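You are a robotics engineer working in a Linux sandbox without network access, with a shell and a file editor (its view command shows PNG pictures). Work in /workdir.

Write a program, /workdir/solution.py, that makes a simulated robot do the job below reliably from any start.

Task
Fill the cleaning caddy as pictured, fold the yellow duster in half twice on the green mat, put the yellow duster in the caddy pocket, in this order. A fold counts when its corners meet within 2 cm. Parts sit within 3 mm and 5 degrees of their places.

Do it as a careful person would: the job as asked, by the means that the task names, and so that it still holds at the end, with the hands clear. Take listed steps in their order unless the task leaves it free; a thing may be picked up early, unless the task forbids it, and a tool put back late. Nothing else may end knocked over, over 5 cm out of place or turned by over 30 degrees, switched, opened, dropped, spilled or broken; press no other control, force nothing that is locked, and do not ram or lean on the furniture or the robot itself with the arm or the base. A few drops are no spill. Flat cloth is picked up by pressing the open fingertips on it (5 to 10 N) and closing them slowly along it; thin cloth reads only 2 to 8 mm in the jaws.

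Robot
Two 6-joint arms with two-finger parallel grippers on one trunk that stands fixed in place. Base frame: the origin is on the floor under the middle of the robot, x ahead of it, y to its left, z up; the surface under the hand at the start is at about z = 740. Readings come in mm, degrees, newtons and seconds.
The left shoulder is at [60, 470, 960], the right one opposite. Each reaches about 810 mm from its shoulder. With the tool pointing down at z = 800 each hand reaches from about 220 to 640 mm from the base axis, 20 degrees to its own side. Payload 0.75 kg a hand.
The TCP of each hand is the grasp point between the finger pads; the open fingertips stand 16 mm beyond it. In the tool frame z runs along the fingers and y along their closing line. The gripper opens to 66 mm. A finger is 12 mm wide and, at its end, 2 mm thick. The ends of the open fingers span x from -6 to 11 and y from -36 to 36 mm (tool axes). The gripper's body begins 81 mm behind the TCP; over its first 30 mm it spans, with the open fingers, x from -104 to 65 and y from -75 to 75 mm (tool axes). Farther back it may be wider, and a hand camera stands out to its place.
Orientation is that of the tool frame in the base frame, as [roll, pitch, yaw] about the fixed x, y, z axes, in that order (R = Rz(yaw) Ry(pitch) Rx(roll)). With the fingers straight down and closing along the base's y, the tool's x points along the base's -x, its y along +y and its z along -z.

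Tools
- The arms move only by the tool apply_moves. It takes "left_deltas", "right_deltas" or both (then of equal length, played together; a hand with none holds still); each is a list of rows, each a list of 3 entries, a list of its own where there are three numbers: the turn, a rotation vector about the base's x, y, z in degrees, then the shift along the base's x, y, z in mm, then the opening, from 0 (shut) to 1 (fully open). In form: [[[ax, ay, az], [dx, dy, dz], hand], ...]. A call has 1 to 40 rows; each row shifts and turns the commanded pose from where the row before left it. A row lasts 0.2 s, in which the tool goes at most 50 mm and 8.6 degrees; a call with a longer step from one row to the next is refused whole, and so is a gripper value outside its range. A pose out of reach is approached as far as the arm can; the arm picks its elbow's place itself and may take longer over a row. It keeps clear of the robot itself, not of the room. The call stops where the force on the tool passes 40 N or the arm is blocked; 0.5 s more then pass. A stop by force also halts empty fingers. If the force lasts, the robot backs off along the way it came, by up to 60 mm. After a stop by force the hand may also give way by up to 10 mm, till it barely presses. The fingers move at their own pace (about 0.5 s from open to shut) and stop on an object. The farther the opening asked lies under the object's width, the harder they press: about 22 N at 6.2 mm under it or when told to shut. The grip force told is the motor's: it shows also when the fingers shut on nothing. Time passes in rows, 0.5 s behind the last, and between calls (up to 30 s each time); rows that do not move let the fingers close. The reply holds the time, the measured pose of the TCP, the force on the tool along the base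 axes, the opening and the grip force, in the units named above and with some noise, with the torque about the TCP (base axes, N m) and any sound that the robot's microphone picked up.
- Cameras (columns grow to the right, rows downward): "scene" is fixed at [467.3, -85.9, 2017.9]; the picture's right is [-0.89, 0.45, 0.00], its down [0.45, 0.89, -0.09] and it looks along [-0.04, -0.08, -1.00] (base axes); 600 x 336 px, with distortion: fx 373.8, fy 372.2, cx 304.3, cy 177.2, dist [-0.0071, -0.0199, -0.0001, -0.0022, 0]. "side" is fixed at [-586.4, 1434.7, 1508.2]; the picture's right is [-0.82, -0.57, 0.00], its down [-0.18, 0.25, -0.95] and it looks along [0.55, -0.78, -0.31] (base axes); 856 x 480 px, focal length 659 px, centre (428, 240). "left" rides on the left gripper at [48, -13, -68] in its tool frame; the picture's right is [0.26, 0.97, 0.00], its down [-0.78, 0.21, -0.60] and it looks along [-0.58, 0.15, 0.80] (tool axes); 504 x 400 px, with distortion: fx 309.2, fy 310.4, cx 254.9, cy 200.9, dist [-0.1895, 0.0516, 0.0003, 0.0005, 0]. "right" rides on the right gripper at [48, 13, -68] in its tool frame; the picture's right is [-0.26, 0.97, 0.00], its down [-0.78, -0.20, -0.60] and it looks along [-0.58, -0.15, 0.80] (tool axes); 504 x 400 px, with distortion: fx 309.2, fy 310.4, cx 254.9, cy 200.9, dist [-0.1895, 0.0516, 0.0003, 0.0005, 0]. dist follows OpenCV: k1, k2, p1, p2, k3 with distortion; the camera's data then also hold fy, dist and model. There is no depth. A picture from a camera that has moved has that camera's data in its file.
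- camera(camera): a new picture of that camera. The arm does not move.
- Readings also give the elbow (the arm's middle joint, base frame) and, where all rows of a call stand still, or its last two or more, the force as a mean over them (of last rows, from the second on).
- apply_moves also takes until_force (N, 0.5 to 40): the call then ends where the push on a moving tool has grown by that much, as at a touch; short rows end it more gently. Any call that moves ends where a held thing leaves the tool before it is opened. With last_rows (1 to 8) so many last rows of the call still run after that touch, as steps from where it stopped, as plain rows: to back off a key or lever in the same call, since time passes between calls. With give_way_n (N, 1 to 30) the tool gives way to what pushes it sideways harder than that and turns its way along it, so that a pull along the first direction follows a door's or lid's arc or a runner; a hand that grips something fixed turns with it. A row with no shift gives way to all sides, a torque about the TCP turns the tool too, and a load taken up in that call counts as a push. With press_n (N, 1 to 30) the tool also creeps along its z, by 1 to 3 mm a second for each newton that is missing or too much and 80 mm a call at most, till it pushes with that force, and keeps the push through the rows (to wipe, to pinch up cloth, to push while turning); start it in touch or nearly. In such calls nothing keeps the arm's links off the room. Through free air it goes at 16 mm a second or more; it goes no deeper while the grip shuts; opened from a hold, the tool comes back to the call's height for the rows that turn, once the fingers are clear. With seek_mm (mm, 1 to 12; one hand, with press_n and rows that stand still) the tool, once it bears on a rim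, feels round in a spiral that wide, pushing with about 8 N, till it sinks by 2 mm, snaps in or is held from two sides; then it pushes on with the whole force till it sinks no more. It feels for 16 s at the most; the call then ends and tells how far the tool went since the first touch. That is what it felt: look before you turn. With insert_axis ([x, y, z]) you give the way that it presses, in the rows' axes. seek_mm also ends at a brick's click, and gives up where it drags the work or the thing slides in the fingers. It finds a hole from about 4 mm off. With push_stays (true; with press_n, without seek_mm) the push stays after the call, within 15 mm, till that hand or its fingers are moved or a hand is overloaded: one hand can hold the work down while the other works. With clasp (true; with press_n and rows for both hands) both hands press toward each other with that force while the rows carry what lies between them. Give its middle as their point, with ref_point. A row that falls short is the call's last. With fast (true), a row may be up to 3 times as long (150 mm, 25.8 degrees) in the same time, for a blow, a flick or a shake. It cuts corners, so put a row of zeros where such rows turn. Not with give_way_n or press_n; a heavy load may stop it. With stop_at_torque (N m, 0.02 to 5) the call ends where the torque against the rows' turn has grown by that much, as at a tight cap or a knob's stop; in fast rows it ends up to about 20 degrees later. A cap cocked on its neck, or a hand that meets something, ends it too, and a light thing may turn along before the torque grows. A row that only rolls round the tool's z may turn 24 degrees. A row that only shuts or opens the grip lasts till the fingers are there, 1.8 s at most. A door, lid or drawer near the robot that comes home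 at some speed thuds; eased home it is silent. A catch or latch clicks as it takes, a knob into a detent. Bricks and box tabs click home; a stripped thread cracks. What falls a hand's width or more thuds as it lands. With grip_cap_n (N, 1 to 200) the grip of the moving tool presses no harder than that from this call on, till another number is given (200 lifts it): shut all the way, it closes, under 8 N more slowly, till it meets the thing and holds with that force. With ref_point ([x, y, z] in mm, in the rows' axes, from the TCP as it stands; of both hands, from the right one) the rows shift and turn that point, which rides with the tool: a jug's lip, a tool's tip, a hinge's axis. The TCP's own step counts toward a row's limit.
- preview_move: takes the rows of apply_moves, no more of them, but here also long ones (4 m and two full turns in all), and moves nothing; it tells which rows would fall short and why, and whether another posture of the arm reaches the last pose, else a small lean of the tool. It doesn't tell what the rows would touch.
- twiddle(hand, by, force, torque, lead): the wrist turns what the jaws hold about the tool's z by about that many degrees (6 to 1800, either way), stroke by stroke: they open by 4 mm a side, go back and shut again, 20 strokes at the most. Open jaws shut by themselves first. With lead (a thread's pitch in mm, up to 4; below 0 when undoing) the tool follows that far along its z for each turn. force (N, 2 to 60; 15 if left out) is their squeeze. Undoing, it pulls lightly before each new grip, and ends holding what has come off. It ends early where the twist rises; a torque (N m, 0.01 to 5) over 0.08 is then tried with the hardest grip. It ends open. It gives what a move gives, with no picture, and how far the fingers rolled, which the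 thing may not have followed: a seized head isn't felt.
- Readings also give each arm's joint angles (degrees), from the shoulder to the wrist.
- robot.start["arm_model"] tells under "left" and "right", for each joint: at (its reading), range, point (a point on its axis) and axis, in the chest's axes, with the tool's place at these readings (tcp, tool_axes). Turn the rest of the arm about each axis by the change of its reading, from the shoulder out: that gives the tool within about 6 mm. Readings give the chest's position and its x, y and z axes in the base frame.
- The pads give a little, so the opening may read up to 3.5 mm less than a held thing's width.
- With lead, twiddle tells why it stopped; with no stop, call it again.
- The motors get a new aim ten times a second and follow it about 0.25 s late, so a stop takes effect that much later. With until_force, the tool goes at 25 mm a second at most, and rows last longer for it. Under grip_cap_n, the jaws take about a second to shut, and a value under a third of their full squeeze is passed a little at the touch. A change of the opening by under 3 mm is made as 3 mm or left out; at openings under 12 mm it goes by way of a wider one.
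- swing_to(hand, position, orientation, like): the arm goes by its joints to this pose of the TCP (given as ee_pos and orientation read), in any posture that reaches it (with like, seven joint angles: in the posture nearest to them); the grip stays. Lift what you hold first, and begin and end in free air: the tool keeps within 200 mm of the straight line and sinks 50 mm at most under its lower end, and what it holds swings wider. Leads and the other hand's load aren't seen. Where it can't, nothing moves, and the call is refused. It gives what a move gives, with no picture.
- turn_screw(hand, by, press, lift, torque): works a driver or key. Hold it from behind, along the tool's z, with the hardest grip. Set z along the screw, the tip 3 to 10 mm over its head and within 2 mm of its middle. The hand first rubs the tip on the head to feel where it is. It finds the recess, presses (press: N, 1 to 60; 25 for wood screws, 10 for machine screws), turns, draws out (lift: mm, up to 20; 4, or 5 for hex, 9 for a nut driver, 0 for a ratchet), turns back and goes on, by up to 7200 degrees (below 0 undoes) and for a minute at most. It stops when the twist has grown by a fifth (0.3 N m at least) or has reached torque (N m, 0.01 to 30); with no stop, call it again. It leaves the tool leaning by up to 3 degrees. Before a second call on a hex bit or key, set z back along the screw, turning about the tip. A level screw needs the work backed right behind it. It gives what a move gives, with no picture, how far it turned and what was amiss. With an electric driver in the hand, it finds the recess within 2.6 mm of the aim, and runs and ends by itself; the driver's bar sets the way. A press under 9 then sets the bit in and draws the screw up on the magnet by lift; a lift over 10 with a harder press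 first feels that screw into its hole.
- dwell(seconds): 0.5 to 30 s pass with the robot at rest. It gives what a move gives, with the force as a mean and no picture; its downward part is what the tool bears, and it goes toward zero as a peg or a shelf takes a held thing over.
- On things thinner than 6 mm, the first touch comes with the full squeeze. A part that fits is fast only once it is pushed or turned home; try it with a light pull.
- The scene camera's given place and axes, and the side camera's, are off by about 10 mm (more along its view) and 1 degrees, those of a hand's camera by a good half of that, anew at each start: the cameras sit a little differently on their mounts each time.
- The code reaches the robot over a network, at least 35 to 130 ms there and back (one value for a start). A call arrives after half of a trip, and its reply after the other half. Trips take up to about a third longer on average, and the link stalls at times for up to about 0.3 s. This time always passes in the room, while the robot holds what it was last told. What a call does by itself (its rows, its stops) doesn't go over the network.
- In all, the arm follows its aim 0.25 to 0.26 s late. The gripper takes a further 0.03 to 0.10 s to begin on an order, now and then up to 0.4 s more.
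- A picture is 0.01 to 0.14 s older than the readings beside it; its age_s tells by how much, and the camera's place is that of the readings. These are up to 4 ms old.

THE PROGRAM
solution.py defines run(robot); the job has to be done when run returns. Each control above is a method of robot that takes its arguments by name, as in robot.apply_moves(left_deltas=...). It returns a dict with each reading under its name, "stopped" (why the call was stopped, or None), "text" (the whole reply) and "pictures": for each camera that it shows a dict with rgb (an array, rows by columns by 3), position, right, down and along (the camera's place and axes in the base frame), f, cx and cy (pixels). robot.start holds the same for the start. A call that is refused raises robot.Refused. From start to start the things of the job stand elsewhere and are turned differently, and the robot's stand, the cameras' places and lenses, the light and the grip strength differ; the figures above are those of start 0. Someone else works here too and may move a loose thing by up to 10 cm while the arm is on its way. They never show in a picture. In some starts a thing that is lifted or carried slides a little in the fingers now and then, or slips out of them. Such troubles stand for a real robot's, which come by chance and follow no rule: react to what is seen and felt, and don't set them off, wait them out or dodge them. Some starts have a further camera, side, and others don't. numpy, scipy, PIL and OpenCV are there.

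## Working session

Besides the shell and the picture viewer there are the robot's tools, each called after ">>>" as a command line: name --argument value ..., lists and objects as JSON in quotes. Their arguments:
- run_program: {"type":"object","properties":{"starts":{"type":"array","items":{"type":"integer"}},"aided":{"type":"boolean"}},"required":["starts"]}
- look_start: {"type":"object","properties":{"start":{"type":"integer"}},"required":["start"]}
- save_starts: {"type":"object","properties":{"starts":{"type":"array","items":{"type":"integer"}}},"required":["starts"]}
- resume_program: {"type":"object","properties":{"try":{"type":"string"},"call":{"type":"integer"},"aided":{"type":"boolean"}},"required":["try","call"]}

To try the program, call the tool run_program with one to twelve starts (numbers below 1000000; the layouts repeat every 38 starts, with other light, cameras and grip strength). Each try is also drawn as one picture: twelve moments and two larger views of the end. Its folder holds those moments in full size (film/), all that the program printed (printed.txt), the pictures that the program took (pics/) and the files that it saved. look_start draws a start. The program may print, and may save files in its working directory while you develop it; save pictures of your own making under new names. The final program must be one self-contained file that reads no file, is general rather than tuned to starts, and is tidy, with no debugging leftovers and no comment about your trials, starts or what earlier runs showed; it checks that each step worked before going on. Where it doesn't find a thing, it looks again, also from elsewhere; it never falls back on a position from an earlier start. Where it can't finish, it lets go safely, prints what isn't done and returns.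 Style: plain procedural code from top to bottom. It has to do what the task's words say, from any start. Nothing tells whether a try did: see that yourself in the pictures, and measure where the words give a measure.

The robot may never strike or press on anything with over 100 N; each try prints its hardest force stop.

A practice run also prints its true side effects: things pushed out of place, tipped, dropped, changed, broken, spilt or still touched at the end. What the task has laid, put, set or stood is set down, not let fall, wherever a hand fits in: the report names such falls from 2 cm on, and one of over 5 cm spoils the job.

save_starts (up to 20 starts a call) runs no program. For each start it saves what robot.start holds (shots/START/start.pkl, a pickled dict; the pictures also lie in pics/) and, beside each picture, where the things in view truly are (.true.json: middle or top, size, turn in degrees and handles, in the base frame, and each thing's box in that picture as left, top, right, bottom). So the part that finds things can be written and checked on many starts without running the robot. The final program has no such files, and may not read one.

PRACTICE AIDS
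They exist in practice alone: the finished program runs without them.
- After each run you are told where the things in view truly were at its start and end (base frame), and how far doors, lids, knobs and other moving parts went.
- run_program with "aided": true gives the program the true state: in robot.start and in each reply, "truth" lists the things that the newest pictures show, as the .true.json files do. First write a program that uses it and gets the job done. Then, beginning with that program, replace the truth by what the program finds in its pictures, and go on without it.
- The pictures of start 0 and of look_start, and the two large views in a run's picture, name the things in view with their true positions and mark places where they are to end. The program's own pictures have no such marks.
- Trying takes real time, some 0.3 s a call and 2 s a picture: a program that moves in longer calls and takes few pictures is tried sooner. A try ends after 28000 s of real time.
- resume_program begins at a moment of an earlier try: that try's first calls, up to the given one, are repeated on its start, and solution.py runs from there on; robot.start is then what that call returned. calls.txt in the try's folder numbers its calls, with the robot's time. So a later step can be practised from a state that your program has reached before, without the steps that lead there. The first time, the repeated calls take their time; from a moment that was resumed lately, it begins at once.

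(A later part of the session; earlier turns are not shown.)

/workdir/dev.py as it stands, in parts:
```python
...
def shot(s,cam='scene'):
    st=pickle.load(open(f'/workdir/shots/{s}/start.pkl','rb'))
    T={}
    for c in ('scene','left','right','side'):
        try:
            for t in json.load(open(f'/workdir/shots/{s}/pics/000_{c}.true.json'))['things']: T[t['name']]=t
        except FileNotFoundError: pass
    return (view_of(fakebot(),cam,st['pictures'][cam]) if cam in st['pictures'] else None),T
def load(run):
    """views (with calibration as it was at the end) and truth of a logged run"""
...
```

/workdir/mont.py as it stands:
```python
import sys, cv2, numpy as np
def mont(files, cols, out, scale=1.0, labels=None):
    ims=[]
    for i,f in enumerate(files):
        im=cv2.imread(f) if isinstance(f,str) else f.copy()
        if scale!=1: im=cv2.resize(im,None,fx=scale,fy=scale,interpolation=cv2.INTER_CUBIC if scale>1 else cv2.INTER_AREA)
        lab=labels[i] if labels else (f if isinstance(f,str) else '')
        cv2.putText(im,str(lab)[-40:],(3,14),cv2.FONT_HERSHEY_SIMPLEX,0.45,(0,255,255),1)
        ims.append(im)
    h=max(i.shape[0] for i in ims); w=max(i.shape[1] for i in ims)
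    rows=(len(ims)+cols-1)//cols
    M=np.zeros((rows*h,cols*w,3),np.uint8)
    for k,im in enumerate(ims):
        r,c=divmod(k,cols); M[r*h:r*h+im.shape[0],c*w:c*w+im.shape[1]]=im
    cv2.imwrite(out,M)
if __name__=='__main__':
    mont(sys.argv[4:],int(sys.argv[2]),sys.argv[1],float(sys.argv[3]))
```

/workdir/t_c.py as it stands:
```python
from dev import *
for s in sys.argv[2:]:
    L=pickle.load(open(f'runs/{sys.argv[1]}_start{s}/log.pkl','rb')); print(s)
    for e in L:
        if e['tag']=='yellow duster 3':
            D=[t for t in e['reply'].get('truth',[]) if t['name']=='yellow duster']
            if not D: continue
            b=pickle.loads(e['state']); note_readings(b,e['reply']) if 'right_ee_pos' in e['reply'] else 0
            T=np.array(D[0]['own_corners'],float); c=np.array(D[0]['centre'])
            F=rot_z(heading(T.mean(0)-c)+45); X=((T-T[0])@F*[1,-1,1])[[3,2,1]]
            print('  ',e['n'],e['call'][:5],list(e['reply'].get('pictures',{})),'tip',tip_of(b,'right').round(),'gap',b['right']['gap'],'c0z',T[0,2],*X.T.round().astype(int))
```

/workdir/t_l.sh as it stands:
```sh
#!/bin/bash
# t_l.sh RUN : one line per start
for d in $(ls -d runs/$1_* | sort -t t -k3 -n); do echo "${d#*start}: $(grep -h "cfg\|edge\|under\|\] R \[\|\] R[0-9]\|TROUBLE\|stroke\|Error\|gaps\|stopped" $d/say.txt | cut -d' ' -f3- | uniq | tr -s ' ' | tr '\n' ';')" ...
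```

>>> run_program --starts '[168,155,162,154,170,175,0,1,7,19,22,9]' --aided true

```text
start 168: the program ran to its end; ended at 197 s after 63 calls; force stops 0; side effects: none; picture: runs/052_start168/film.png
truly, at the start (base frame, mm): cleaning caddy middle [643.0, -500.0, 753.0], turned 93.0 degrees; contact spray can middle [596.0, 102.0, 792.0], turned -62.0 degrees; key polish bottle middle [652.0, 298.0, 788.0], turned 128.0 degrees; swab tube middle [688.0, 204.0, 782.0], turned -22.0 degrees; key brush middle [485.0, 140.0, 786.0], turned -177.0 degrees; head cleaner bottle middle [680.0, 138.0, 775.0], turned 133.0 degrees; fader grease pot middle [395.0, 326.0, 763.0], turned 31.0 degrees; dust blower middle [574.0, 210.0, 794.0], turned -172.0 degrees; cleaning cassette box middle [422.0, 219.0, 773.0], turned -88.0 degrees; screen wipes pack middle [417.0, 117.0, 770.0], turned 65.0 degrees; yellow duster middle [511.0, -136.0, 743.0], its own corners [[354.0, -2.0, 743.0], [376.0, -282.0, 744.0], [659.0, -265.0, 743.0], [637.0, 15.0, 743.0]], 100% lying open; green mat top [510.0, -135.0, 742.0], turned -90.0 degrees; caddy pocket top [716.0, -496.0, 746.0], turned 93.0 degrees; yellow patch plug middle [393.0, 584.0, 745.0], turned -177.0 degrees; yellow patch plug middle [437.0, 584.0, 745.0], turned -176.0 degrees; modular synth middle [540.0, 755.0, 772.0], turned -90.0 degrees
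truly, at the end (base frame, mm): cleaning caddy middle [643.0, -500.0, 753.0], turned 93.0 degrees; contact spray can middle [596.0, 102.0, 792.0], turned -62.0 degrees; key polish bottle middle [652.0, 298.0, 788.0], turned 128.0 degrees; swab tube middle [688.0, 204.0, 782.0], turned -22.0 degrees; key brush middle [485.0, 140.0, 786.0], turned -177.0 degrees; head cleaner bottle middle [680.0, 138.0, 775.0], turned 133.0 degrees; fader grease pot middle [395.0, 326.0, 763.0], turned 31.0 degrees; dust blower middle [574.0, 210.0, 794.0], turned -172.0 degrees; cleaning cassette box middle [422.0, 219.0, 773.0], turned -88.0 degrees; screen wipes pack middle [417.0, 117.0, 770.0], turned 65.0 degrees; yellow duster middle [436.0, -137.0, 748.0], its own corners [[368.0, -94.0, 743.0], [365.0, -98.0, 750.0], [357.0, -93.0, 746.0], [374.0, -104.0, 745.0]], 27% lying open; green mat top [510.0, -135.0, 742.0], turned -90.0 degrees; caddy pocket top [716.0, -496.0, 746.0], turned 93.0 degrees; yellow patch plug middle [393.0, 584.0, 745.0], turned -177.0 degrees; yellow patch plug middle [437.0, 584.0, 745.0], turned -176.0 degrees; yellow patch lead middle [415.0, 487.0, 742.0]
Mishap: the duster's lowest layer was not caught
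Mishap: the duster's lowest layer was not caught

start 155: the program ran to its end; ended at 180 s after 50 calls; force stops 0; side effects: none; picture: runs/052_start155/film.png
truly, at the start (base frame, mm): cleaning caddy middle [472.0, -455.0, 753.0], turned 103.0 degrees; contact spray can middle [559.0, 207.0, 792.0], turned -19.0 degrees; key polish bottle middle [347.0, 202.0, 788.0], turned 78.0 degrees; swab tube middle [651.0, 319.0, 782.0], turned 174.0 degrees; key brush middle [601.0, 141.0, 786.0], turned 38.0 degrees; head cleaner bottle middle [280.0, 218.0, 775.0], turned 117.0 degrees; fader grease pot middle [336.0, 336.0, 763.0], turned -179.0 degrees; dust blower middle [642.0, 230.0, 794.0], turned -72.0 degrees; cleaning cassette box middle [528.0, 308.0, 773.0], turned -57.0 degrees; screen wipes pack middle [411.0, 190.0, 770.0], turned -113.0 degrees; yellow duster middle [470.0, -66.0, 743.0], its own corners [[320.0, 75.0, 743.0], [328.0, -206.0, 744.0], [612.0, -202.0, 743.0], [603.0, 79.0, 743.0]], 100% lying open; green mat top [460.0, -85.0, 742.0], turned -90.0 degrees; caddy pocket top [543.0, -438.0, 746.0], turned 103.0 degrees; caddy leaflet middle [738.0, -78.0, 873.0], turned -91.0 degrees
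truly, at the end (base frame, mm): cleaning caddy middle [472.0, -455.0, 753.0], turned 103.0 degrees; contact spray can middle [559.0, 207.0, 792.0], turned -19.0 degrees; key polish bottle middle [347.0, 202.0, 788.0], turned 78.0 degrees; swab tube middle [651.0, 319.0, 782.0], turned 174.0 degrees; key brush middle [601.0, 141.0, 786.0], turned 38.0 degrees; head cleaner bottle middle [280.0, 218.0, 775.0], turned 117.0 degrees; fader grease pot middle [336.0, 336.0, 763.0], turned -179.0 degrees; dust blower middle [642.0, 230.0, 794.0], turned -72.0 degrees; cleaning cassette box middle [528.0, 308.0, 773.0], turned -57.0 degrees; screen wipes pack middle [411.0, 190.0, 770.0], turned -113.0 degrees; yellow duster middle [555.0, -440.0, 754.0], its own corners [[479.0, -405.0, 747.0], [477.0, -401.0, 763.0], [472.0, -403.0, 762.0], [480.0, -406.0, 748.0]], 27% lying open; green mat top [460.0, -85.0, 742.0], turned -90.0 degrees; caddy pocket top [543.0, -438.0, 746.0], turned 103.0 degrees; yellow patch plug middle [343.0, 634.0, 745.0], turned -177.0 degrees; yellow patch plug middle [387.0, 634.0, 745.0], turned -176.0 degrees; yellow patch lead middle [365.0, 537.0, 742.0]

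start 162: the program ran to its end; ended at 179 s after 50 calls; force stops 0; side effects: none; picture: runs/052_start162/film.png
truly, at the start (base frame, mm): cleaning caddy middle [443.0, -311.0, 753.0], turned -96.0 degrees; contact spray can middle [368.0, 250.0, 792.0], turned 6.0 degrees; key polish bottle middle [639.0, 492.0, 788.0], turned -37.0 degrees; swab tube middle [292.0, 253.0, 782.0], turned 145.0 degrees; key brush middle [758.0, 355.0, 786.0], turned -107.0 degrees; head cleaner bottle middle [435.0, 260.0, 775.0], turned 7.0 degrees; fader grease pot middle [651.0, 317.0, 763.0], turned -16.0 degrees; dust blower middle [539.0, 456.0, 794.0], turned 82.0 degrees; cleaning cassette box middle [513.0, 307.0, 773.0], turned -86.0 degrees; screen wipes pack middle [394.0, 375.0, 770.0], turned -65.0 degrees; yellow duster middle [479.0, 5.0, 743.0], its own corners [[324.0, 141.0, 743.0], [342.0, -139.0, 744.0], [625.0, -126.0, 743.0], [607.0, 154.0, 743.0]], 100% lying open; green mat top [460.0, 15.0, 742.0], turned -90.0 degrees; caddy pocket top [370.0, -304.0, 746.0], turned -96.0 degrees; yellow patch plug middle [343.0, 734.0, 745.0], turned -177.0 degrees; yellow patch plug middle [387.0, 734.0, 745.0], turned -176.0 degrees; yellow patch lead middle [365.0, 637.0, 742.0]
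truly, at the end (base frame, mm): cleaning caddy middle [443.0, -311.0, 753.0], turned -96.0 degrees; contact spray can middle [368.0, 250.0, 792.0], turned 6.0 degrees; key polish bottle middle [639.0, 492.0, 788.0], turned -37.0 degrees; swab tube middle [292.0, 253.0, 782.0], turned 145.0 degrees; key brush middle [758.0, 355.0, 786.0], turned -107.0 degrees; head cleaner bottle middle [435.0, 260.0, 775.0], turned 7.0 degrees; fader grease pot middle [651.0, 317.0, 763.0], turned -16.0 degrees; dust blower middle [539.0, 456.0, 794.0], turned 82.0 degrees; cleaning cassette box middle [513.0, 307.0, 773.0], turned -86.0 degrees; screen wipes pack middle [394.0, 375.0, 770.0], turned -65.0 degrees; yellow duster middle [375.0, -309.0, 753.0], its own corners [[331.0, -229.0, 751.0], [318.0, -241.0, 757.0], [314.0, -240.0, 754.0], [322.0, -255.0, 747.0]], 27% lying open; green mat top [460.0, 15.0, 742.0], turned -90.0 degrees; caddy pocket top [370.0, -304.0, 746.0], turned -96.0 degrees; yellow patch lead middle [365.0, 637.0, 742.0]; yellow patch plug middle [343.0, 734.0, 745.0], turned -177.0 degrees; yellow patch plug middle [387.0, 734.0, 745.0], turned -176.0 degrees

start 154: the program ran to its end; ended at 201 s after 63 calls; force stops 0; side effects: none; picture: runs/052_start154/film.png
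truly, at the start (base frame, mm): cleaning caddy middle [475.0, -413.0, 753.0], turned 97.0 degrees; contact spray can middle [777.0, 230.0, 792.0], turned 134.0 degrees; key polish bottle middle [531.0, 404.0, 788.0], turned -45.0 degrees; swab tube middle [747.0, 389.0, 782.0], turned 0.0 degrees; key brush middle [536.0, 268.0, 786.0], turned 174.0 degrees; head cleaner bottle middle [594.0, 229.0, 775.0], turned -6.0 degrees; fader grease pot middle [611.0, 324.0, 763.0], turned 71.0 degrees; dust blower middle [357.0, 399.0, 794.0], turned 70.0 degrees; cleaning cassette box middle [460.0, 236.0, 773.0], turned -110.0 degrees; screen wipes pack middle [439.0, 324.0, 770.0], turned 158.0 degrees; yellow duster middle [511.0, -36.0, 743.0], its own corners [[354.0, 98.0, 743.0], [376.0, -182.0, 744.0], [659.0, -165.0, 743.0], [637.0, 115.0, 743.0]], 100% lying open; green mat top [510.0, -35.0, 742.0], turned -90.0 degrees; caddy pocket top [548.0, -404.0, 746.0], turned 97.0 degrees; yellow patch plug middle [393.0, 684.0, 745.0], turned -177.0 degrees; yellow patch plug middle [437.0, 684.0, 745.0], turned -176.0 degrees; yellow patch lead middle [415.0, 587.0, 742.0]
truly, at the end (base frame, mm): cleaning caddy middle [475.0, -413.0, 753.0], turned 97.0 degrees; contact spray can middle [777.0, 230.0, 792.0], turned 134.0 degrees; key polish bottle middle [531.0, 404.0, 788.0], turned -45.0 degrees; swab tube middle [747.0, 389.0, 782.0], turned 0.0 degrees; key brush middle [536.0, 268.0, 786.0], turned 174.0 degrees; head cleaner bottle middle [594.0, 229.0, 775.0], turned -6.0 degrees; fader grease pot middle [611.0, 324.0, 763.0], turned 71.0 degrees; dust blower middle [357.0, 399.0, 794.0], turned 70.0 degrees; cleaning cassette box middle [460.0, 236.0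, 773.0], turned -110.0 degrees; screen wipes pack middle [439.0, 324.0, 770.0], turned 158.0 degrees; yellow duster middle [406.0, -114.0, 747.0], its own corners [[335.0, -65.0, 743.0], [326.0, -66.0, 753.0], [320.0, -68.0, 753.0], [337.0, -77.0, 743.0]], 28% lying open; green mat top [510.0, -35.0, 742.0], turned -90.0 degrees; caddy pocket top [548.0, -404.0, 746.0], turned 97.0 degrees; yellow patch plug middle [393.0, 684.0, 745.0], turned -177.0 degrees; yellow patch lead middle [415.0, 587.0, 742.0]; yellow patch plug middle [437.0, 684.0, 745.0], turned -176.0 degrees
Mishap: the duster's lowest layer was not caught
Mishap: the duster's lowest layer was not caught

start 170: the program ran to its end; ended at 172 s after 49 calls; force stops 0; side effects: none; picture: runs/052_start170/film.png
truly, at the start (base frame, mm): cleaning caddy middle [494.0, -403.0, 754.0], turned -173.0 degrees; contact spray can middle [699.0, 207.0, 792.0], turned -84.0 degrees; key polish bottle middle [694.0, 271.0, 788.0], turned -34.0 degrees; swab tube middle [631.0, 362.0, 782.0], turned -159.0 degrees; key brush middle [514.0, 349.0, 786.0], turned -107.0 degrees; head cleaner bottle middle [459.0, 350.0, 775.0], turned -42.0 degrees; fader grease pot middle [371.0, 222.0, 763.0], turned 136.0 degrees; dust blower middle [486.0, 217.0, 794.0], turned -28.0 degrees; cleaning cassette box middle [312.0, 327.0, 773.0], turned -48.0 degrees; screen wipes pack middle [600.0, 292.0, 770.0], turned 99.0 degrees; yellow duster middle [461.0, -36.0, 743.0], its own corners [[304.0, 98.0, 743.0], [326.0, -182.0, 744.0], [609.0, -165.0, 743.0], [587.0, 115.0, 743.0]], 100% lying open; green mat top [460.0, -35.0, 742.0], turned -90.0 degrees; caddy pocket top [485.0,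 -330.0, 747.0], turned -173.0 degrees; caddy leaflet middle [745.0, -44.0, 873.0], turned -91.0 degrees; orange patch lead middle [455.0, 512.0, 742.0]; purple patch lead middle [545.0, 512.0, 742.0]
truly, at the end (base frame, mm): cleaning caddy middle [494.0, -403.0, 754.0], turned -173.0 degrees; contact spray can middle [699.0, 207.0, 792.0], turned -84.0 degrees; key polish bottle middle [694.0, 271.0, 788.0], turned -34.0 degrees; swab tube middle [631.0, 362.0, 782.0], turned -159.0 degrees; key brush middle [514.0, 349.0, 786.0], turned -107.0 degrees; head cleaner bottle middle [459.0, 350.0, 775.0], turned -42.0 degrees; fader grease pot middle [371.0, 222.0, 763.0], turned 136.0 degrees; dust blower middle [486.0, 217.0, 794.0], turned -28.0 degrees; cleaning cassette box middle [312.0, 327.0, 773.0], turned -48.0 degrees; screen wipes pack middle [600.0, 292.0, 770.0], turned 99.0 degrees; yellow duster middle [494.0, -331.0, 753.0], its own corners [[431.0, -264.0, 749.0], [422.0, -280.0, 762.0], [419.0, -279.0, 760.0], [427.0, -288.0, 749.0]], 28% lying open; green mat top [460.0, -35.0, 742.0], turned -90.0 degrees; caddy pocket top [485.0, -330.0, 747.0], turned -173.0 degrees; yellow patch plug middle [343.0, 684.0, 745.0], turned -177.0 degrees; yellow patch lead middle [365.0, 587.0, 742.0]; yellow patch plug middle [387.0, 684.0, 745.0], turned -176.0 degrees

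start 175: the program ran to its end; ended at 185 s after 51 calls; force stops 0; side effects: none; picture: runs/052_start175/film.png
truly, at the start (base frame, mm): cleaning caddy middle [445.0, -397.0, 753.0], turned -88.0 degrees; contact spray can middle [428.0, 225.0, 792.0], turned -55.0 degrees; key polish bottle middle [324.0, 210.0, 788.0], turned 58.0 degrees; swab tube middle [487.0, 259.0, 782.0], turned 95.0 degrees; key brush middle [703.0, 208.0, 786.0], turned 179.0 degrees; head cleaner bottle middle [582.0, 425.0, 775.0], turned -60.0 degrees; fader grease pot middle [584.0, 343.0, 763.0], turned -160.0 degrees; dust blower middle [583.0, 219.0, 794.0], turned -102.0 degrees; cleaning cassette box middle [376.0, 317.0, 773.0], turned -55.0 degrees; screen wipes pack middle [254.0, 311.0, 770.0], turned -109.0 degrees; yellow duster middle [406.0, -12.0, 743.0], its own corners [[254.0, 127.0, 743.0], [266.0, -154.0, 744.0], [550.0, -146.0, 743.0], [537.0, 135.0, 743.0]], 100% lying open; green mat top [410.0, -35.0, 742.0], turned -90.0 degrees; caddy pocket top [371.0, -400.0, 746.0], turned -88.0 degrees; caddy leaflet middle [694.0, -47.0, 873.0], turned -91.0 degrees; orange patch lead middle [405.0, 512.0, 742.0]
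truly, at the end (base frame, mm): cleaning caddy middle [445.0, -397.0, 753.0], turned -88.0 degrees; contact spray can middle [428.0, 225.0, 792.0], turned -55.0 degrees; key polish bottle middle [324.0, 210.0, 788.0], turned 58.0 degrees; swab tube middle [487.0, 259.0, 782.0], turned 95.0 degrees; key brush middle [703.0, 208.0, 786.0], turned 179.0 degrees; head cleaner bottle middle [582.0, 425.0, 775.0], turned -60.0 degrees; fader grease pot middle [584.0, 343.0, 763.0], turned -160.0 degrees; dust blower middle [583.0, 219.0, 794.0], turned -102.0 degrees; cleaning cassette box middle [376.0, 317.0, 773.0], turned -55.0 degrees; screen wipes pack middle [254.0, 311.0, 770.0], turned -109.0 degrees; yellow duster middle [379.0, -398.0, 751.0], its own corners [[317.0, -330.0, 747.0], [319.0, -338.0, 764.0], [312.0, -338.0, 763.0], [320.0, -349.0, 748.0]], 28% lying open; green mat top [410.0, -35.0, 742.0], turned -90.0 degrees; caddy pocket top [371.0, -400.0, 746.0], turned -88.0 degrees; yellow patch lead middle [315.0, 587.0, 742.0]; orange patch plug middle [383.0, 609.0, 745.0], turned -177.0 degrees; orange patch lead middle [405.0, 512.0, 742.0]

start 0: the program ran to its end; ended at 178 s after 53 calls; force stops 0; side effects: none; picture: runs/052_start0/film.png
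truly, at the start (base frame, mm): cleaning caddy middle [496.0, -529.0, 753.0], turned -92.0 degrees; contact spray can middle [306.0, 272.0, 792.0], turned -56.0 degrees; key polish bottle middle [548.0, 134.0, 788.0], turned 142.0 degrees; swab tube middle [579.0, 216.0, 782.0], turned -48.0 degrees; key brush middle [475.0, 73.0, 786.0], turned -59.0 degrees; head cleaner bottle middle [617.0, 140.0, 775.0], turned -5.0 degrees; fader grease pot middle [309.0, 60.0, 763.0], turned -157.0 degrees; dust blower middle [489.0, 254.0, 794.0], turned -165.0 degrees; cleaning cassette box middle [459.0, 160.0, 773.0], turned -109.0 degrees; screen wipes pack middle [415.0, 66.0, 770.0], turned -98.0 degrees; yellow duster middle [414.0, -217.0, 743.0], its own corners [[252.0, -90.0, 743.0], [285.0, -369.0, 744.0], [567.0, -340.0, 743.0], [534.0, -61.0, 743.0]], 100% lying open; green mat top [410.0, -185.0, 742.0], turned -90.0 degrees; caddy pocket top [423.0, -527.0, 746.0], turned -92.0 degrees; modular synth middle [440.0, 705.0, 772.0], turned -90.0 degrees; yellow patch plug middle [337.0, 534.0, 745.0], turned -176.0 degrees; yellow patch plug middle [293.0, 534.0, 745.0], turned -177.0 degrees
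truly, at the end (base frame, mm): cleaning caddy middle [496.0, -529.0, 753.0], turned -92.0 degrees; contact spray can middle [306.0, 272.0, 792.0], turned -56.0 degrees; key polish bottle middle [548.0, 134.0, 788.0], turned 142.0 degrees; swab tube middle [579.0, 216.0, 782.0], turned -48.0 degrees; key brush middle [475.0, 73.0, 786.0], turned -59.0 degrees; head cleaner bottle middle [617.0, 140.0, 775.0], turned -5.0 degrees; fader grease pot middle [309.0, 60.0, 763.0], turned -157.0 degrees; dust blower middle [489.0, 254.0, 794.0], turned -165.0 degrees; cleaning cassette box middle [459.0, 160.0, 773.0], turned -109.0 degrees; screen wipes pack middle [413.0, 66.0, 770.0], turned -99.0 degrees; yellow duster middle [425.0, -526.0, 753.0], its own corners [[364.0, -459.0, 747.0], [363.0, -468.0, 762.0], [353.0, -469.0, 759.0], [357.0, -476.0, 747.0]], 27% lying open; green mat top [410.0, -185.0, 742.0], turned -90.0 degrees; caddy pocket top [423.0, -527.0, 746.0], turned -92.0 degrees; yellow patch plug middle [293.0, 534.0, 745.0], turned -177.0 degrees; yellow patch plug middle [337.0, 534.0, 745.0], turned -176.0 degrees; modular synth middle [440.0, 705.0, 772.0], turned -90.0 degrees

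start 1: the program ran to its end; ended at 169 s after 53 calls; force stops 0; side effects: none; picture: runs/052_start1/film.png
truly, at the start (base frame, mm): cleaning caddy middle [454.0, -427.0, 753.0], turned 91.0 degrees; contact spray can middle [535.0, 214.0, 792.0], turned -46.0 degrees; key polish bottle middle [466.0, 107.0, 788.0], turned 100.0 degrees; swab tube middle [693.0, 181.0, 782.0], turned 66.0 degrees; key brush middle [515.0, 309.0, 786.0], turned 68.0 degrees; head cleaner bottle middle [622.0, 248.0, 775.0], turned 74.0 degrees; fader grease pot middle [319.0, 132.0, 763.0], turned -145.0 degrees; dust blower middle [622.0, 160.0, 794.0], turned 43.0 degrees; cleaning cassette box middle [337.0, 254.0, 773.0], turned -65.0 degrees; screen wipes pack middle [390.0, 117.0, 770.0], turned 102.0 degrees; yellow duster middle [461.0, -136.0, 743.0], its own corners [[304.0, -2.0, 743.0], [326.0, -282.0, 744.0], [609.0, -265.0, 743.0], [587.0, 15.0, 743.0]], 100% lying open; green mat top [460.0, -135.0, 742.0], turned -90.0 degrees; caddy pocket top [527.0, -427.0, 746.0], turned 91.0 degrees; yellow patch plug middle [387.0, 584.0, 745.0], turned -176.0 degrees; yellow patch plug middle [343.0, 584.0, 745.0], turned -177.0 degrees; modular synth middle [490.0, 755.0, 772.0], turned -90.0 degrees
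truly, at the end (base frame, mm): cleaning caddy middle [454.0, -427.0, 753.0], turned 91.0 degrees; contact spray can middle [535.0, 214.0, 792.0], turned -46.0 degrees; key polish bottle middle [466.0, 107.0, 788.0], turned 100.0 degrees; swab tube middle [693.0, 181.0, 782.0], turned 66.0 degrees; key brush middle [515.0, 309.0, 786.0], turned 68.0 degrees; head cleaner bottle middle [622.0, 248.0, 775.0], turned 74.0 degrees; fader grease pot middle [319.0, 132.0, 763.0], turned -145.0 degrees; dust blower middle [622.0, 160.0, 794.0], turned 43.0 degrees; cleaning cassette box middle [337.0, 254.0, 773.0], turned -65.0 degrees; screen wipes pack middle [390.0, 117.0, 770.0], turned 102.0 degrees; yellow duster middle [344.0, -106.0, 748.0], its own corners [[268.0, -62.0, 742.0], [264.0, -66.0, 758.0], [259.0, -66.0, 756.0], [271.0, -67.0, 744.0]], 28% lying open; green mat top [460.0, -135.0, 742.0], turned -90.0 degrees; caddy pocket top [527.0, -427.0, 746.0], turned 91.0 degrees; yellow patch plug middle [343.0, 584.0, 745.0], turned -177.0 degrees; yellow patch plug middle [387.0, 584.0, 745.0], turned -176.0 degrees; yellow patch lead middle [365.0, 487.0, 742.0]
Mishap: the duster's lowest layer was not caught
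Mishap: the pocket is out of reach

start 7: the program ran to its end; ended at 179 s after 53 calls; force stops 0; side effects: none; picture: runs/052_start7/film.png
truly, at the start (base frame, mm): cleaning caddy middle [473.0, -357.0, 753.0], turned -84.0 degrees; contact spray can middle [543.0, 362.0, 792.0], turned 81.0 degrees; key polish bottle middle [475.0, 301.0, 788.0], turned -53.0 degrees; swab tube middle [368.0, 369.0, 782.0], turned -47.0 degrees; key brush middle [684.0, 293.0, 786.0], turned 179.0 degrees; head cleaner bottle middle [593.0, 316.0, 775.0], turned 91.0 degrees; fader grease pot middle [294.0, 228.0, 763.0], turned -141.0 degrees; dust blower middle [317.0, 438.0, 794.0], turned -31.0 degrees; cleaning cassette box middle [452.0, 413.0, 773.0], turned -81.0 degrees; screen wipes pack middle [392.0, 285.0, 770.0], turned 8.0 degrees; yellow duster middle [481.0, 5.0, 743.0], its own corners [[325.0, 140.0, 743.0], [345.0, -140.0, 744.0], [628.0, -125.0, 743.0], [608.0, 155.0, 743.0]], 100% lying open; green mat top [460.0, 15.0, 742.0], turned -90.0 degrees; caddy pocket top [400.0, -365.0, 746.0], turned -84.0 degrees
truly, at the end (base frame, mm): cleaning caddy middle [473.0, -357.0, 753.0], turned -84.0 degrees; contact spray can middle [543.0, 362.0, 792.0], turned 81.0 degrees; key polish bottle middle [475.0, 301.0, 788.0], turned -53.0 degrees; swab tube middle [368.0, 369.0, 782.0], turned -47.0 degrees; key brush middle [684.0, 293.0, 786.0], turned 179.0 degrees; head cleaner bottle middle [593.0, 316.0, 775.0], turned 91.0 degrees; fader grease pot middle [294.0, 228.0, 763.0], turned -141.0 degrees; dust blower middle [317.0, 438.0, 794.0], turned -31.0 degrees; cleaning cassette box middle [452.0, 413.0, 773.0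], turned -81.0 degrees; screen wipes pack middle [392.0, 285.0, 770.0], turned 8.0 degrees; yellow duster middle [411.0, -369.0, 751.0], its own corners [[350.0, -300.0, 748.0], [350.0, -310.0, 760.0], [341.0, -311.0, 758.0], [349.0, -319.0, 747.0]], 28% lying open; green mat top [460.0, 15.0, 742.0], turned -90.0 degrees; caddy pocket top [400.0, -365.0, 746.0], turned -84.0 degrees; yellow patch lead middle [365.0, 637.0, 742.0]; yellow patch plug middle [343.0, 734.0, 745.0], turned -177.0 degrees; yellow patch plug middle [387.0, 734.0, 745.0], turned -176.0 degrees

start 19: the program ran to its end; ended at 187 s after 52 calls; force stops 0; side effects: none; picture: runs/052_start19/film.png
truly, at the start (base frame, mm): cleaning caddy middle [528.0, -528.0, 753.0], turned -82.0 degrees; contact spray can middle [281.0, 149.0, 792.0], turned 72.0 degrees; key polish bottle middle [514.0, 255.0, 788.0], turned 165.0 degrees; swab tube middle [446.0, 125.0, 782.0], turned 69.0 degrees; key brush middle [517.0, 108.0, 786.0], turned 135.0 degrees; head cleaner bottle middle [569.0, 129.0, 775.0], turned 9.0 degrees; fader grease pot middle [626.0, 246.0, 763.0], turned -4.0 degrees; dust blower middle [378.0, 120.0, 794.0], turned -99.0 degrees; cleaning cassette box middle [456.0, 211.0, 773.0], turned -86.0 degrees; screen wipes pack middle [404.0, 190.0, 770.0], turned -125.0 degrees; yellow duster middle [454.0, -145.0, 743.0], its own corners [[304.0, -3.0, 743.0], [311.0, -284.0, 744.0], [595.0, -282.0, 743.0], [588.0, -1.0, 743.0]], 100% lying open; green mat top [460.0, -135.0, 742.0], turned -90.0 degrees; caddy pocket top [455.0, -538.0, 746.0], turned -82.0 degrees; yellow patch plug middle [387.0, 584.0, 745.0], turned -176.0 degrees; yellow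 patch plug middle [343.0, 584.0, 745.0], turned -177.0 degrees; modular synth middle [490.0, 755.0, 772.0], turned -90.0 degrees
truly, at the end (base frame, mm): cleaning caddy middle [528.0, -528.0, 753.0], turned -82.0 degrees; contact spray can middle [281.0, 149.0, 792.0], turned 72.0 degrees; key polish bottle middle [514.0, 255.0, 788.0], turned 165.0 degrees; swab tube middle [446.0, 125.0, 782.0], turned 69.0 degrees; key brush middle [517.0, 108.0, 786.0], turned 135.0 degrees; head cleaner bottle middle [569.0, 129.0, 775.0], turned 9.0 degrees; fader grease pot middle [626.0, 246.0, 763.0], turned -4.0 degrees; dust blower middle [378.0, 120.0, 794.0], turned -99.0 degrees; cleaning cassette box middle [456.0, 211.0, 773.0], turned -86.0 degrees; screen wipes pack middle [404.0, 190.0, 770.0], turned -125.0 degrees; yellow duster middle [462.0, -542.0, 751.0], its own corners [[398.0, -478.0, 747.0], [389.0, -493.0, 760.0], [385.0, -492.0, 759.0], [393.0, -504.0, 747.0]], 28% lying open; green mat top [460.0, -135.0, 742.0], turned -90.0 degrees; caddy pocket top [455.0, -538.0, 746.0], turned -82.0 degrees; yellow patch plug middle [343.0, 584.0, 745.0], turned -177.0 degrees; yellow patch plug middle [387.0, 584.0, 745.0], turned -176.0 degrees; yellow patch lead middle [365.0, 487.0, 742.0]

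start 22: the program ran to its end; ended at 182 s after 52 calls; force stops 0; side effects: none; picture: runs/052_start22/film.png
truly, at the start (base frame, mm): cleaning caddy middle [495.0, -355.0, 753.0], turned -76.0 degrees; contact spray can middle [596.0, 337.0, 792.0], turned 48.0 degrees; key polish bottle middle [492.0, 408.0, 788.0], turned -14.0 degrees; swab tube middle [599.0, 433.0, 782.0], turned 35.0 degrees; key brush middle [703.0, 279.0, 786.0], turned 42.0 degrees; head cleaner bottle middle [428.0, 326.0, 775.0], turned -176.0 degrees; fader grease pot middle [308.0, 259.0, 763.0], turned -23.0 degrees; dust blower middle [685.0, 468.0, 794.0], turned 156.0 degrees; cleaning cassette box middle [297.0, 394.0, 773.0], turned -74.0 degrees; screen wipes pack middle [517.0, 243.0, 770.0], turned -168.0 degrees; yellow duster middle [448.0, 44.0, 743.0], its own corners [[297.0, 185.0, 743.0], [307.0, -96.0, 744.0], [590.0, -92.0, 743.0], [581.0, 189.0, 743.0]], 100% lying open; green mat top [460.0, 15.0, 742.0], turned -90.0 degrees; caddy pocket top [423.0, -374.0, 746.0], turned -76.0 degrees; yellow patch plug middle [343.0, 734.0, 745.0], turned -177.0 degrees; yellow patch plug middle [387.0, 734.0, 745.0], turned -176.0 degrees; yellow patch lead middle [365.0, 637.0, 742.0]
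truly, at the end (base frame, mm): cleaning caddy middle [495.0, -355.0, 753.0], turned -76.0 degrees; contact spray can middle [596.0, 337.0, 792.0], turned 48.0 degrees; key polish bottle middle [492.0, 408.0, 788.0], turned -14.0 degrees; swab tube middle [599.0, 433.0, 782.0], turned 35.0 degrees; key brush middle [703.0, 279.0, 786.0], turned 42.0 degrees; head cleaner bottle middle [428.0, 326.0, 775.0], turned -176.0 degrees; fader grease pot middle [308.0, 259.0, 763.0], turned -23.0 degrees; dust blower middle [685.0, 468.0, 794.0], turned 156.0 degrees; cleaning cassette box middle [297.0, 394.0, 773.0], turned -74.0 degrees; screen wipes pack middle [517.0, 243.0, 770.0], turned -168.0 degrees; yellow duster middle [433.0, -367.0, 753.0], its own corners [[364.0, -320.0, 747.0], [355.0, -328.0, 761.0], [349.0, -329.0, 756.0], [362.0, -336.0, 747.0]], 28% lying open; green mat top [460.0, 15.0, 742.0], turned -90.0 degrees; caddy pocket top [423.0, -374.0, 746.0], turned -76.0 degrees; yellow patch lead middle [365.0, 637.0, 742.0]; yellow patch plug middle [343.0, 734.0, 745.0], turned -177.0 degrees; yellow patch plug middle [387.0, 734.0, 745.0], turned -176.0 degrees

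start 9: the program ran to its end; ended at 190 s after 59 calls; force stops 0; side effects: none; picture: runs/052_start9/film.png
truly, at the start (base frame, mm): cleaning caddy middle [548.0, -442.0, 753.0], turned 100.0 degrees; contact spray can middle [321.0, 179.0, 792.0], turned 97.0 degrees; key polish bottle middle [556.0, 334.0, 788.0], turned 69.0 degrees; swab tube middle [721.0, 346.0, 782.0], turned -73.0 degrees; key brush middle [720.0, 283.0, 786.0], turned -155.0 degrees; head cleaner bottle middle [601.0, 258.0, 775.0], turned 149.0 degrees; fader grease pot middle [306.0, 303.0, 763.0], turned 7.0 degrees; dust blower middle [519.0, 171.0, 794.0], turned -111.0 degrees; cleaning cassette box middle [453.0, 266.0, 773.0], turned -44.0 degrees; screen wipes pack middle [298.0, 122.0, 771.0], turned -138.0 degrees; yellow duster middle [438.0, -76.0, 743.0], its own corners [[281.0, 58.0, 743.0], [303.0, -223.0, 744.0], [587.0, -204.0, 743.0], [564.0, 76.0, 743.0]], 100% lying open; green mat top [460.0, -85.0, 742.0], turned -90.0 degrees; caddy pocket top [621.0, -429.0, 746.0], turned 100.0 degrees; yellow patch plug middle [343.0, 634.0, 745.0], turned -177.0 degrees; yellow patch plug middle [387.0, 634.0, 745.0], turned -176.0 degrees; modular synth middle [490.0, 805.0, 772.0], turned -90.0 degrees
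truly, at the end (base frame, mm): cleaning caddy middle [548.0, -442.0, 753.0], turned 100.0 degrees; contact spray can middle [321.0, 179.0, 792.0], turned 97.0 degrees; key polish bottle middle [556.0, 334.0, 788.0], turned 69.0 degrees; swab tube middle [721.0, 346.0, 782.0], turned -73.0 degrees; key brush middle [720.0, 283.0, 786.0], turned -155.0 degrees; head cleaner bottle middle [601.0, 258.0, 775.0], turned 149.0 degrees; fader grease pot middle [306.0, 303.0, 763.0], turned 7.0 degrees; dust blower middle [519.0, 171.0, 794.0], turned -111.0 degrees; cleaning cassette box middle [453.0, 266.0, 773.0], turned -44.0 degrees; screen wipes pack middle [298.0, 122.0, 771.0], turned -138.0 degrees; yellow duster middle [362.0, -119.0, 747.0], its own corners [[294.0, -71.0, 743.0], [281.0, -69.0, 756.0], [278.0, -72.0, 749.0], [295.0, -82.0, 743.0]], 28% lying open; green mat top [460.0, -85.0, 742.0], turned -90.0 degrees; caddy pocket top [621.0, -429.0, 746.0], turned 100.0 degrees; yellow patch plug middle [343.0, 634.0, 745.0], turned -177.0 degrees; yellow patch plug middle [387.0, 634.0, 745.0], turned -176.0 degrees; yellow patch lead middle [365.0, 537.0, 742.0]
Mishap: the duster's lowest layer was not caught
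Mishap: the duster's lowest layer was not caught
```

```bash
cd /workdir; ./t_l.sh 052 | sed 's/gaps [0-9.]* [0-9.]*;R1/R1/; s/stopped in row[^;]*;/;/g; s/under [0-9]* [0-9]* //g' | cut -c1-330
```

```text
7: cfg 0;R1 [ 1 -3] [-6 -3];edge 4.0;gaps 5.1 2.0;R [ 7 12 4] [-8 0 -3] z749 max 12;gaps 5.1;[77. 98. 81. 75.];R3 [2 9 0] [-19 -11 -10] z760 max 19
168: cfg 0;R1 [10 -1] [-6 -2];edge 3.0;gaps 3.1 2.0;R [ 6 12 9] [-2 2 -3] z749 max 12;gaps 3.9;[ 1. 85. 78. 73.];TROUBLE the duster's lowest layer was not caught;R [-5 10 6] [-11 2 -11] z753 max 20;pinch stopped ; the commanded pose is now the measured one;gaps 4.5;[ 1. 85. 78. 72.];TROUBLE the duster's lowest layer was not caug
170: cfg 0;R1 [ 3 -4] [-6 -3];edge 2.0;gaps 3.0 1.8;R [ 8 12 7] [-7 -1 -6] z750 max 12;gaps 4.8;[ 80. 101. 82. 75.];R3 [ 7 14 11] [-23 -13 -15] z762 max 24
19: cfg 1;R1 [ 6 -3] [-3 -2];edge -0.5;gaps 6.4 1.9;R [11 14 7] [-13 -5 -7] z749 max 17;gaps 4.6;[75. 98. 80. 72.];R3 [ 9 15 11] [-25 -12 -13] z760 max 26
155: cfg 1;R1 [ 1 -3] [-7 -2];edge 2.0;gaps 5.9 2.0;R [4 8 3] [ 4 4 -1] z750 max 10;gaps 4.6;[ 75. 104. 98. 78.];R3 [-1 6 1] [-1 4 4] z763 max 17
175: cfg 1;R1 [ 2 -4] [-1 -4];edge 0.5;gaps 6.6 5.9;R [ 5 10 0] [-6 -2 -2] z749 max 11;gaps 6.9;[77. 86. 81. 75.];R3 [-3 5 -2] [-19 -8 -8] z764 max 20
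0: cfg 2;R1 [ 5 -4] [-2 -3];edge -1.0;gaps 6.1 6.1;R [3 8 2] [-6 -6 -7] z749 max 10;gaps 4.6;[ 78. 102. 98. 78.];R3 [ 8 12 2] [-17 -9 -9] z762 max 19
22: cfg 2;R1 [ 4 -2] [-7 -2];edge 2.0;gaps 3.2 1.9;R [12 16 9] [-6 -3 -6] z749 max 16;gaps 4.3;[ 81. 104. 82. 75.];R3 [ 7 17 11] [-15 -4 -5] z761 max 20
162: cfg 2;R1 [ 4 -2] [-6 -3];edge 0.5;gaps 2.8 1.8;R [ 6 10 4] [-5 1 -6] z749 max 11;gaps 5.2;[ 73. 100. 79. 72.];R3 [ 6 16 12] [-27 -13 -13] z757 max 28
1: cfg 3;R1 [ 5 -4] [-5 -3];edge 1.5;gaps 3.6 3.1;R [ 5 10 3] [ 0 -1 -3] z749 max 10;pinch stopped ; the commanded pose is now the measured one;gaps 8.7;[ 1. 17. 15. 2.];TROUBLE the duster's lowest layer was not caught;R [-1 10 5] [-6 -1 -3] z758 max 17;TROUBLE the pocket is out of reach;
9: cfg 3;R1 [ 5 -3] [-6 -2];edge 0.5;gaps 3.2 1.9;R [ 7 14 5] [-6 -4 -5] z749 max 15;gaps 9.0;[ 1. 104. 83. 1.];TROUBLE the duster's lowest layer was not caught;R [ 3 12 9] [-9 -6 0] z758 max 18;gaps 7.4;[ 1. 17. 11. 1.];TROUBLE the duster's lowest layer was not caught;
154: cfg 3;R1 [ 3 -2] [-6 -1];edge 1.0;pinch stopped ; the commanded pose is now the measured one;gaps 5.5 2.0;R [ 5 11 5] [-5 0 -6] z749 max 12;gaps 9.5;[ 2. 97. 81. 73.];TROUBLE the duster's lowest layer was not caught;R [ 0 10 6] [-12 -6 -4] z756 max 16;gaps 8.8;[ 2. 15. 15. 1.];TROUBLE the duster's lowest layer was not caugh
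```

```bash
cd /workdir && cat > t_v.py <<'EOF'
from dev import *
ims=[]
for s in sys.argv[2:]:
    L=pickle.load(open(f'runs/{sys.argv[1]}_start{s}/log.pkl','rb'))
    E=[e for e in L if e['tag']=='yellow duster 3' and e['call']=='camera' and 'right' in e['reply']['pictures']]
    row=[]
    for e in (E[0],E[-1]):
        im=e['reply']['pictures']['right']['rgb'].copy()
        row.append(im)
    im=np.vstack(row); cv2.putText(im,s,(5,25),0,.8,(255,0,0),2); ims.append(im)
cv2.imwrite('/tmp/v.png',np.hstack(ims)[...,::-1])
EOF
python3 t_v.py 052 170 162 19 155
```

```text
(no output)
```

View /tmp/v.png

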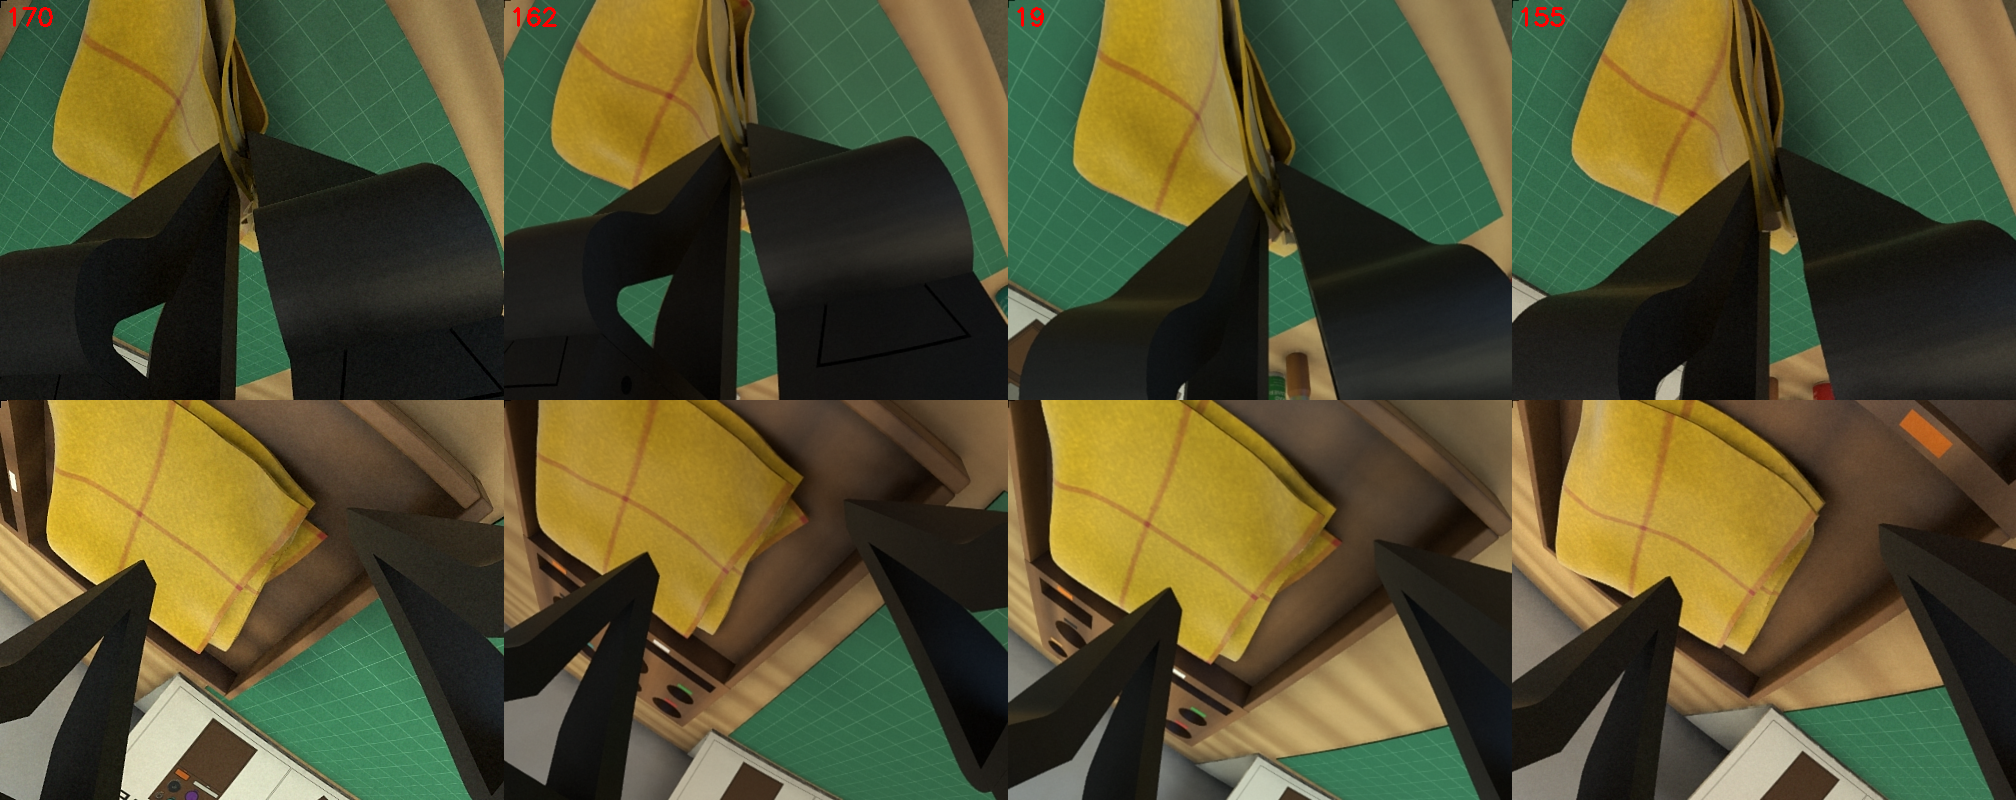

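```bash
cd /workdir && cat > t_v2.py <<'EOF'
from dev import *
ims=[]
for s in sys.argv[2:]:
    L=pickle.load(open(f'runs/{sys.argv[1]}_start{s}/log.pkl','rb'))
    E=[e for e in L if e['tag']=='yellow duster 3' and e['call']=='camera' and 'right' in e['reply']['pictures']]
    row=[]
    for e,box in ((E[0],(170,80,330,280)),(E[-1],(190,30,350,230))):
        im=e['reply']['pictures']['right']['rgb'].copy()
        im=(255*(im/255.)**.6).astype(np.uint8)
        im=cv2.resize(im[box[1]:box[3],box[0]:box[2]],None,fx=3,fy=3,interpolation=cv2.INTER_CUBIC)
        row.append(im)
    im=np.vstack(row); cv2.putText(im,s,(5,25),0,.8,(255,0,0),2); ims.append(im)
cv2.imwrite('/tmp/v.png',np.hstack(ims)[...,::-1])
EOF
python3 t_v2.py 052 170 162 19 155; python3 t_c.py 052 170 162 19 155 | cut -c1-200 | grep -v "gap 5[0-9]\|scene\|right"
```

```text
170
   38 apply [] tip [327. -98. 744.] gap 15.0 c0z 747.0 [3 6 9] [-8 -8 -5] [-3  3 19]
   39 apply [] tip [ 335. -102.  745.] gap 4.8 c0z 750.0 [ 5  7 10] [-6 -6 -2] [-4  2 21]
   40 apply [] tip [ 360. -115.  816.] gap 4.6 c0z 822.0 [5 6 7] [-6 -6 -5] [-5  2 21]
   42 apply [] tip [ 568. -386.  955.] gap 4.6 c0z 961.0 [7 8 8] [-2 -2 -1] [-4  3 22]
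   43 apply [] tip [ 570. -389.  956.] gap 4.6 c0z 962.0 [7 9 8] [0 0 2] [-5  3 21]
   44 apply [] tip [ 453. -299.  790.] gap 4.6 c0z 795.0 [ 3  7 12] [-7 -6  1] [-4  3 19]
   45 apply [] tip [ 434. -284.  791.] gap 66.0 c0z 749.0 [ 7 14 11] [-23 -13 -15] [ 0 11 13]
   47 apply [] tip [ 433. -284.  861.] gap 66.0 c0z 749.0 [ 7 14 11] [-23 -13 -15] [ 0 11 13]
   48 apply [] tip [ 269. -618. 1005.] gap 66.0 c0z 749.0 [ 7 14 11] [-23 -13 -15] [ 0 11 13]
162
   39 apply [] tip [329. -58. 743.] gap 12.2 c0z 744.0 [3 4 6] [-4 -4 -1] [ 0  6 24]
   40 apply [] tip [336. -61. 744.] gap 5.2 c0z 745.0 [3 6 9] [-4 -5  0] [ 0  6 26]
   41 apply [] tip [361. -75. 814.] gap 4.0 c0z 815.0 [4 5 6] [-4 -5 -4] [-1  6 27]
   43 apply [] tip [ 435. -389.  954.] gap 4.0 c0z 955.0 [0 0 1] [-5 -6 -7] [ 0  6 27]
   44 apply [] tip [ 435. -393.  954.] gap 4.0 c0z 955.0 [-3 -4 -3] [-5 -6 -7] [ 0  6 27]
   45 apply [] tip [ 345. -274.  788.] gap 4.0 c0z 788.0 [ 3  7 15] [-5 -3  3] [ 0  6 25]
   46 apply [] tip [ 330. -252.  788.] gap 66.0 c0z 751.0 [ 6 16 12] [-27 -13 -13] [-4  3  6]
   48 apply [] tip [ 330. -252.  858.] gap 66.0 c0z 751.0 [ 6 16 12] [-27 -13 -13] [-4  3  6]
   49 apply [] tip [ 267. -617. 1003.] gap 66.0 c0z 751.0 [ 6 16 12] [-27 -13 -13] [-4  3  6]
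19
   41 apply [] tip [327. -97. 744.] gap 12.4 c0z 745.0 [11 10  9] [-12  -9  -5] [-2  5 23]
   42 apply [] tip [ 336. -102.  745.] gap 4.6 c0z 748.0 [11 10 11] [-11  -9  -2] [-3  5 22]
   43 apply [] tip [ 361. -117.  814.] gap 4.6 c0z 817.0 [11  9  7] [-12 -10  -6] [-3  5 23]
   45 apply [] tip [ 505. -467.  944.] gap 4.6 c0z 947.0 [7 7 5] [-13 -11  -7] [-3  6 23]
   46 apply [] tip [ 541. -601.  953.] gap 4.6 c0z 957.0 [9 8 6] [-13 -10  -6] [-4  5 22]
   47 apply [] tip [ 424. -511.  788.] gap 4.6 c0z 792.0 [11 10 12] [-13  -9   0] [-4  5 20]
   48 apply [] tip [ 405. -496.  790.] gap 66.0 c0z 747.0 [ 9 15 11] [-25 -12 -13] [ 0 12 13]
   50 apply [] tip [ 405. -497.  857.] gap 66.0 c0z 747.0 [ 9 15 11] [-25 -12 -13] [ 0 12 13]
   51 apply [] tip [ 268. -619. 1002.] gap 66.0 c0z 747.0 [ 9 15 11] [-25 -12 -13] [ 0 12 13]
155
   39 apply [] tip [ 320. -100.  744.] gap 12.5 c0z 744.0 [0 7 6] [ 2  0 -2] [ 3 21 29]
   40 apply [] tip [ 329. -104.  745.] gap 4.6 c0z 746.0 [-1  7  5] [ 2  0 -2] [ 3 23 29]
   41 apply [] tip [ 353. -119.  816.] gap 4.6 c0z 817.0 [-1  3  1] [ 1 -3 -6] [ 3 23 29]
   43 apply [] tip [ 585. -429.  948.] gap 4.6 c0z 950.0 [-2  5  2] [ 1 -2 -5] [ 3 22 28]
   44 apply [] tip [ 630. -494.  955.] gap 4.6 c0z 957.0 [-1  6  4] [ 2  2 -1] [ 2 22 29]
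   45 apply [] tip [ 503. -417.  788.] gap 4.6 c0z 789.0 [-1 11 10] [2 4 3] [ 3 22 29]
   46 apply [] tip [ 482. -405.  789.] gap 65.3 c0z 747.0 [-1  6  1] [-1  4  4] [ 1 15 16]
   48 apply [] tip [ 482. -405.  858.] gap 65.3 c0z 747.0 [-1  6  1] [-1  4  4] [ 1 15 16]
   49 apply [] tip [ 269. -619. 1005.] gap 65.3 c0z 747.0 [-1  6  1] [-1  4  4] [ 1 15 16]
```

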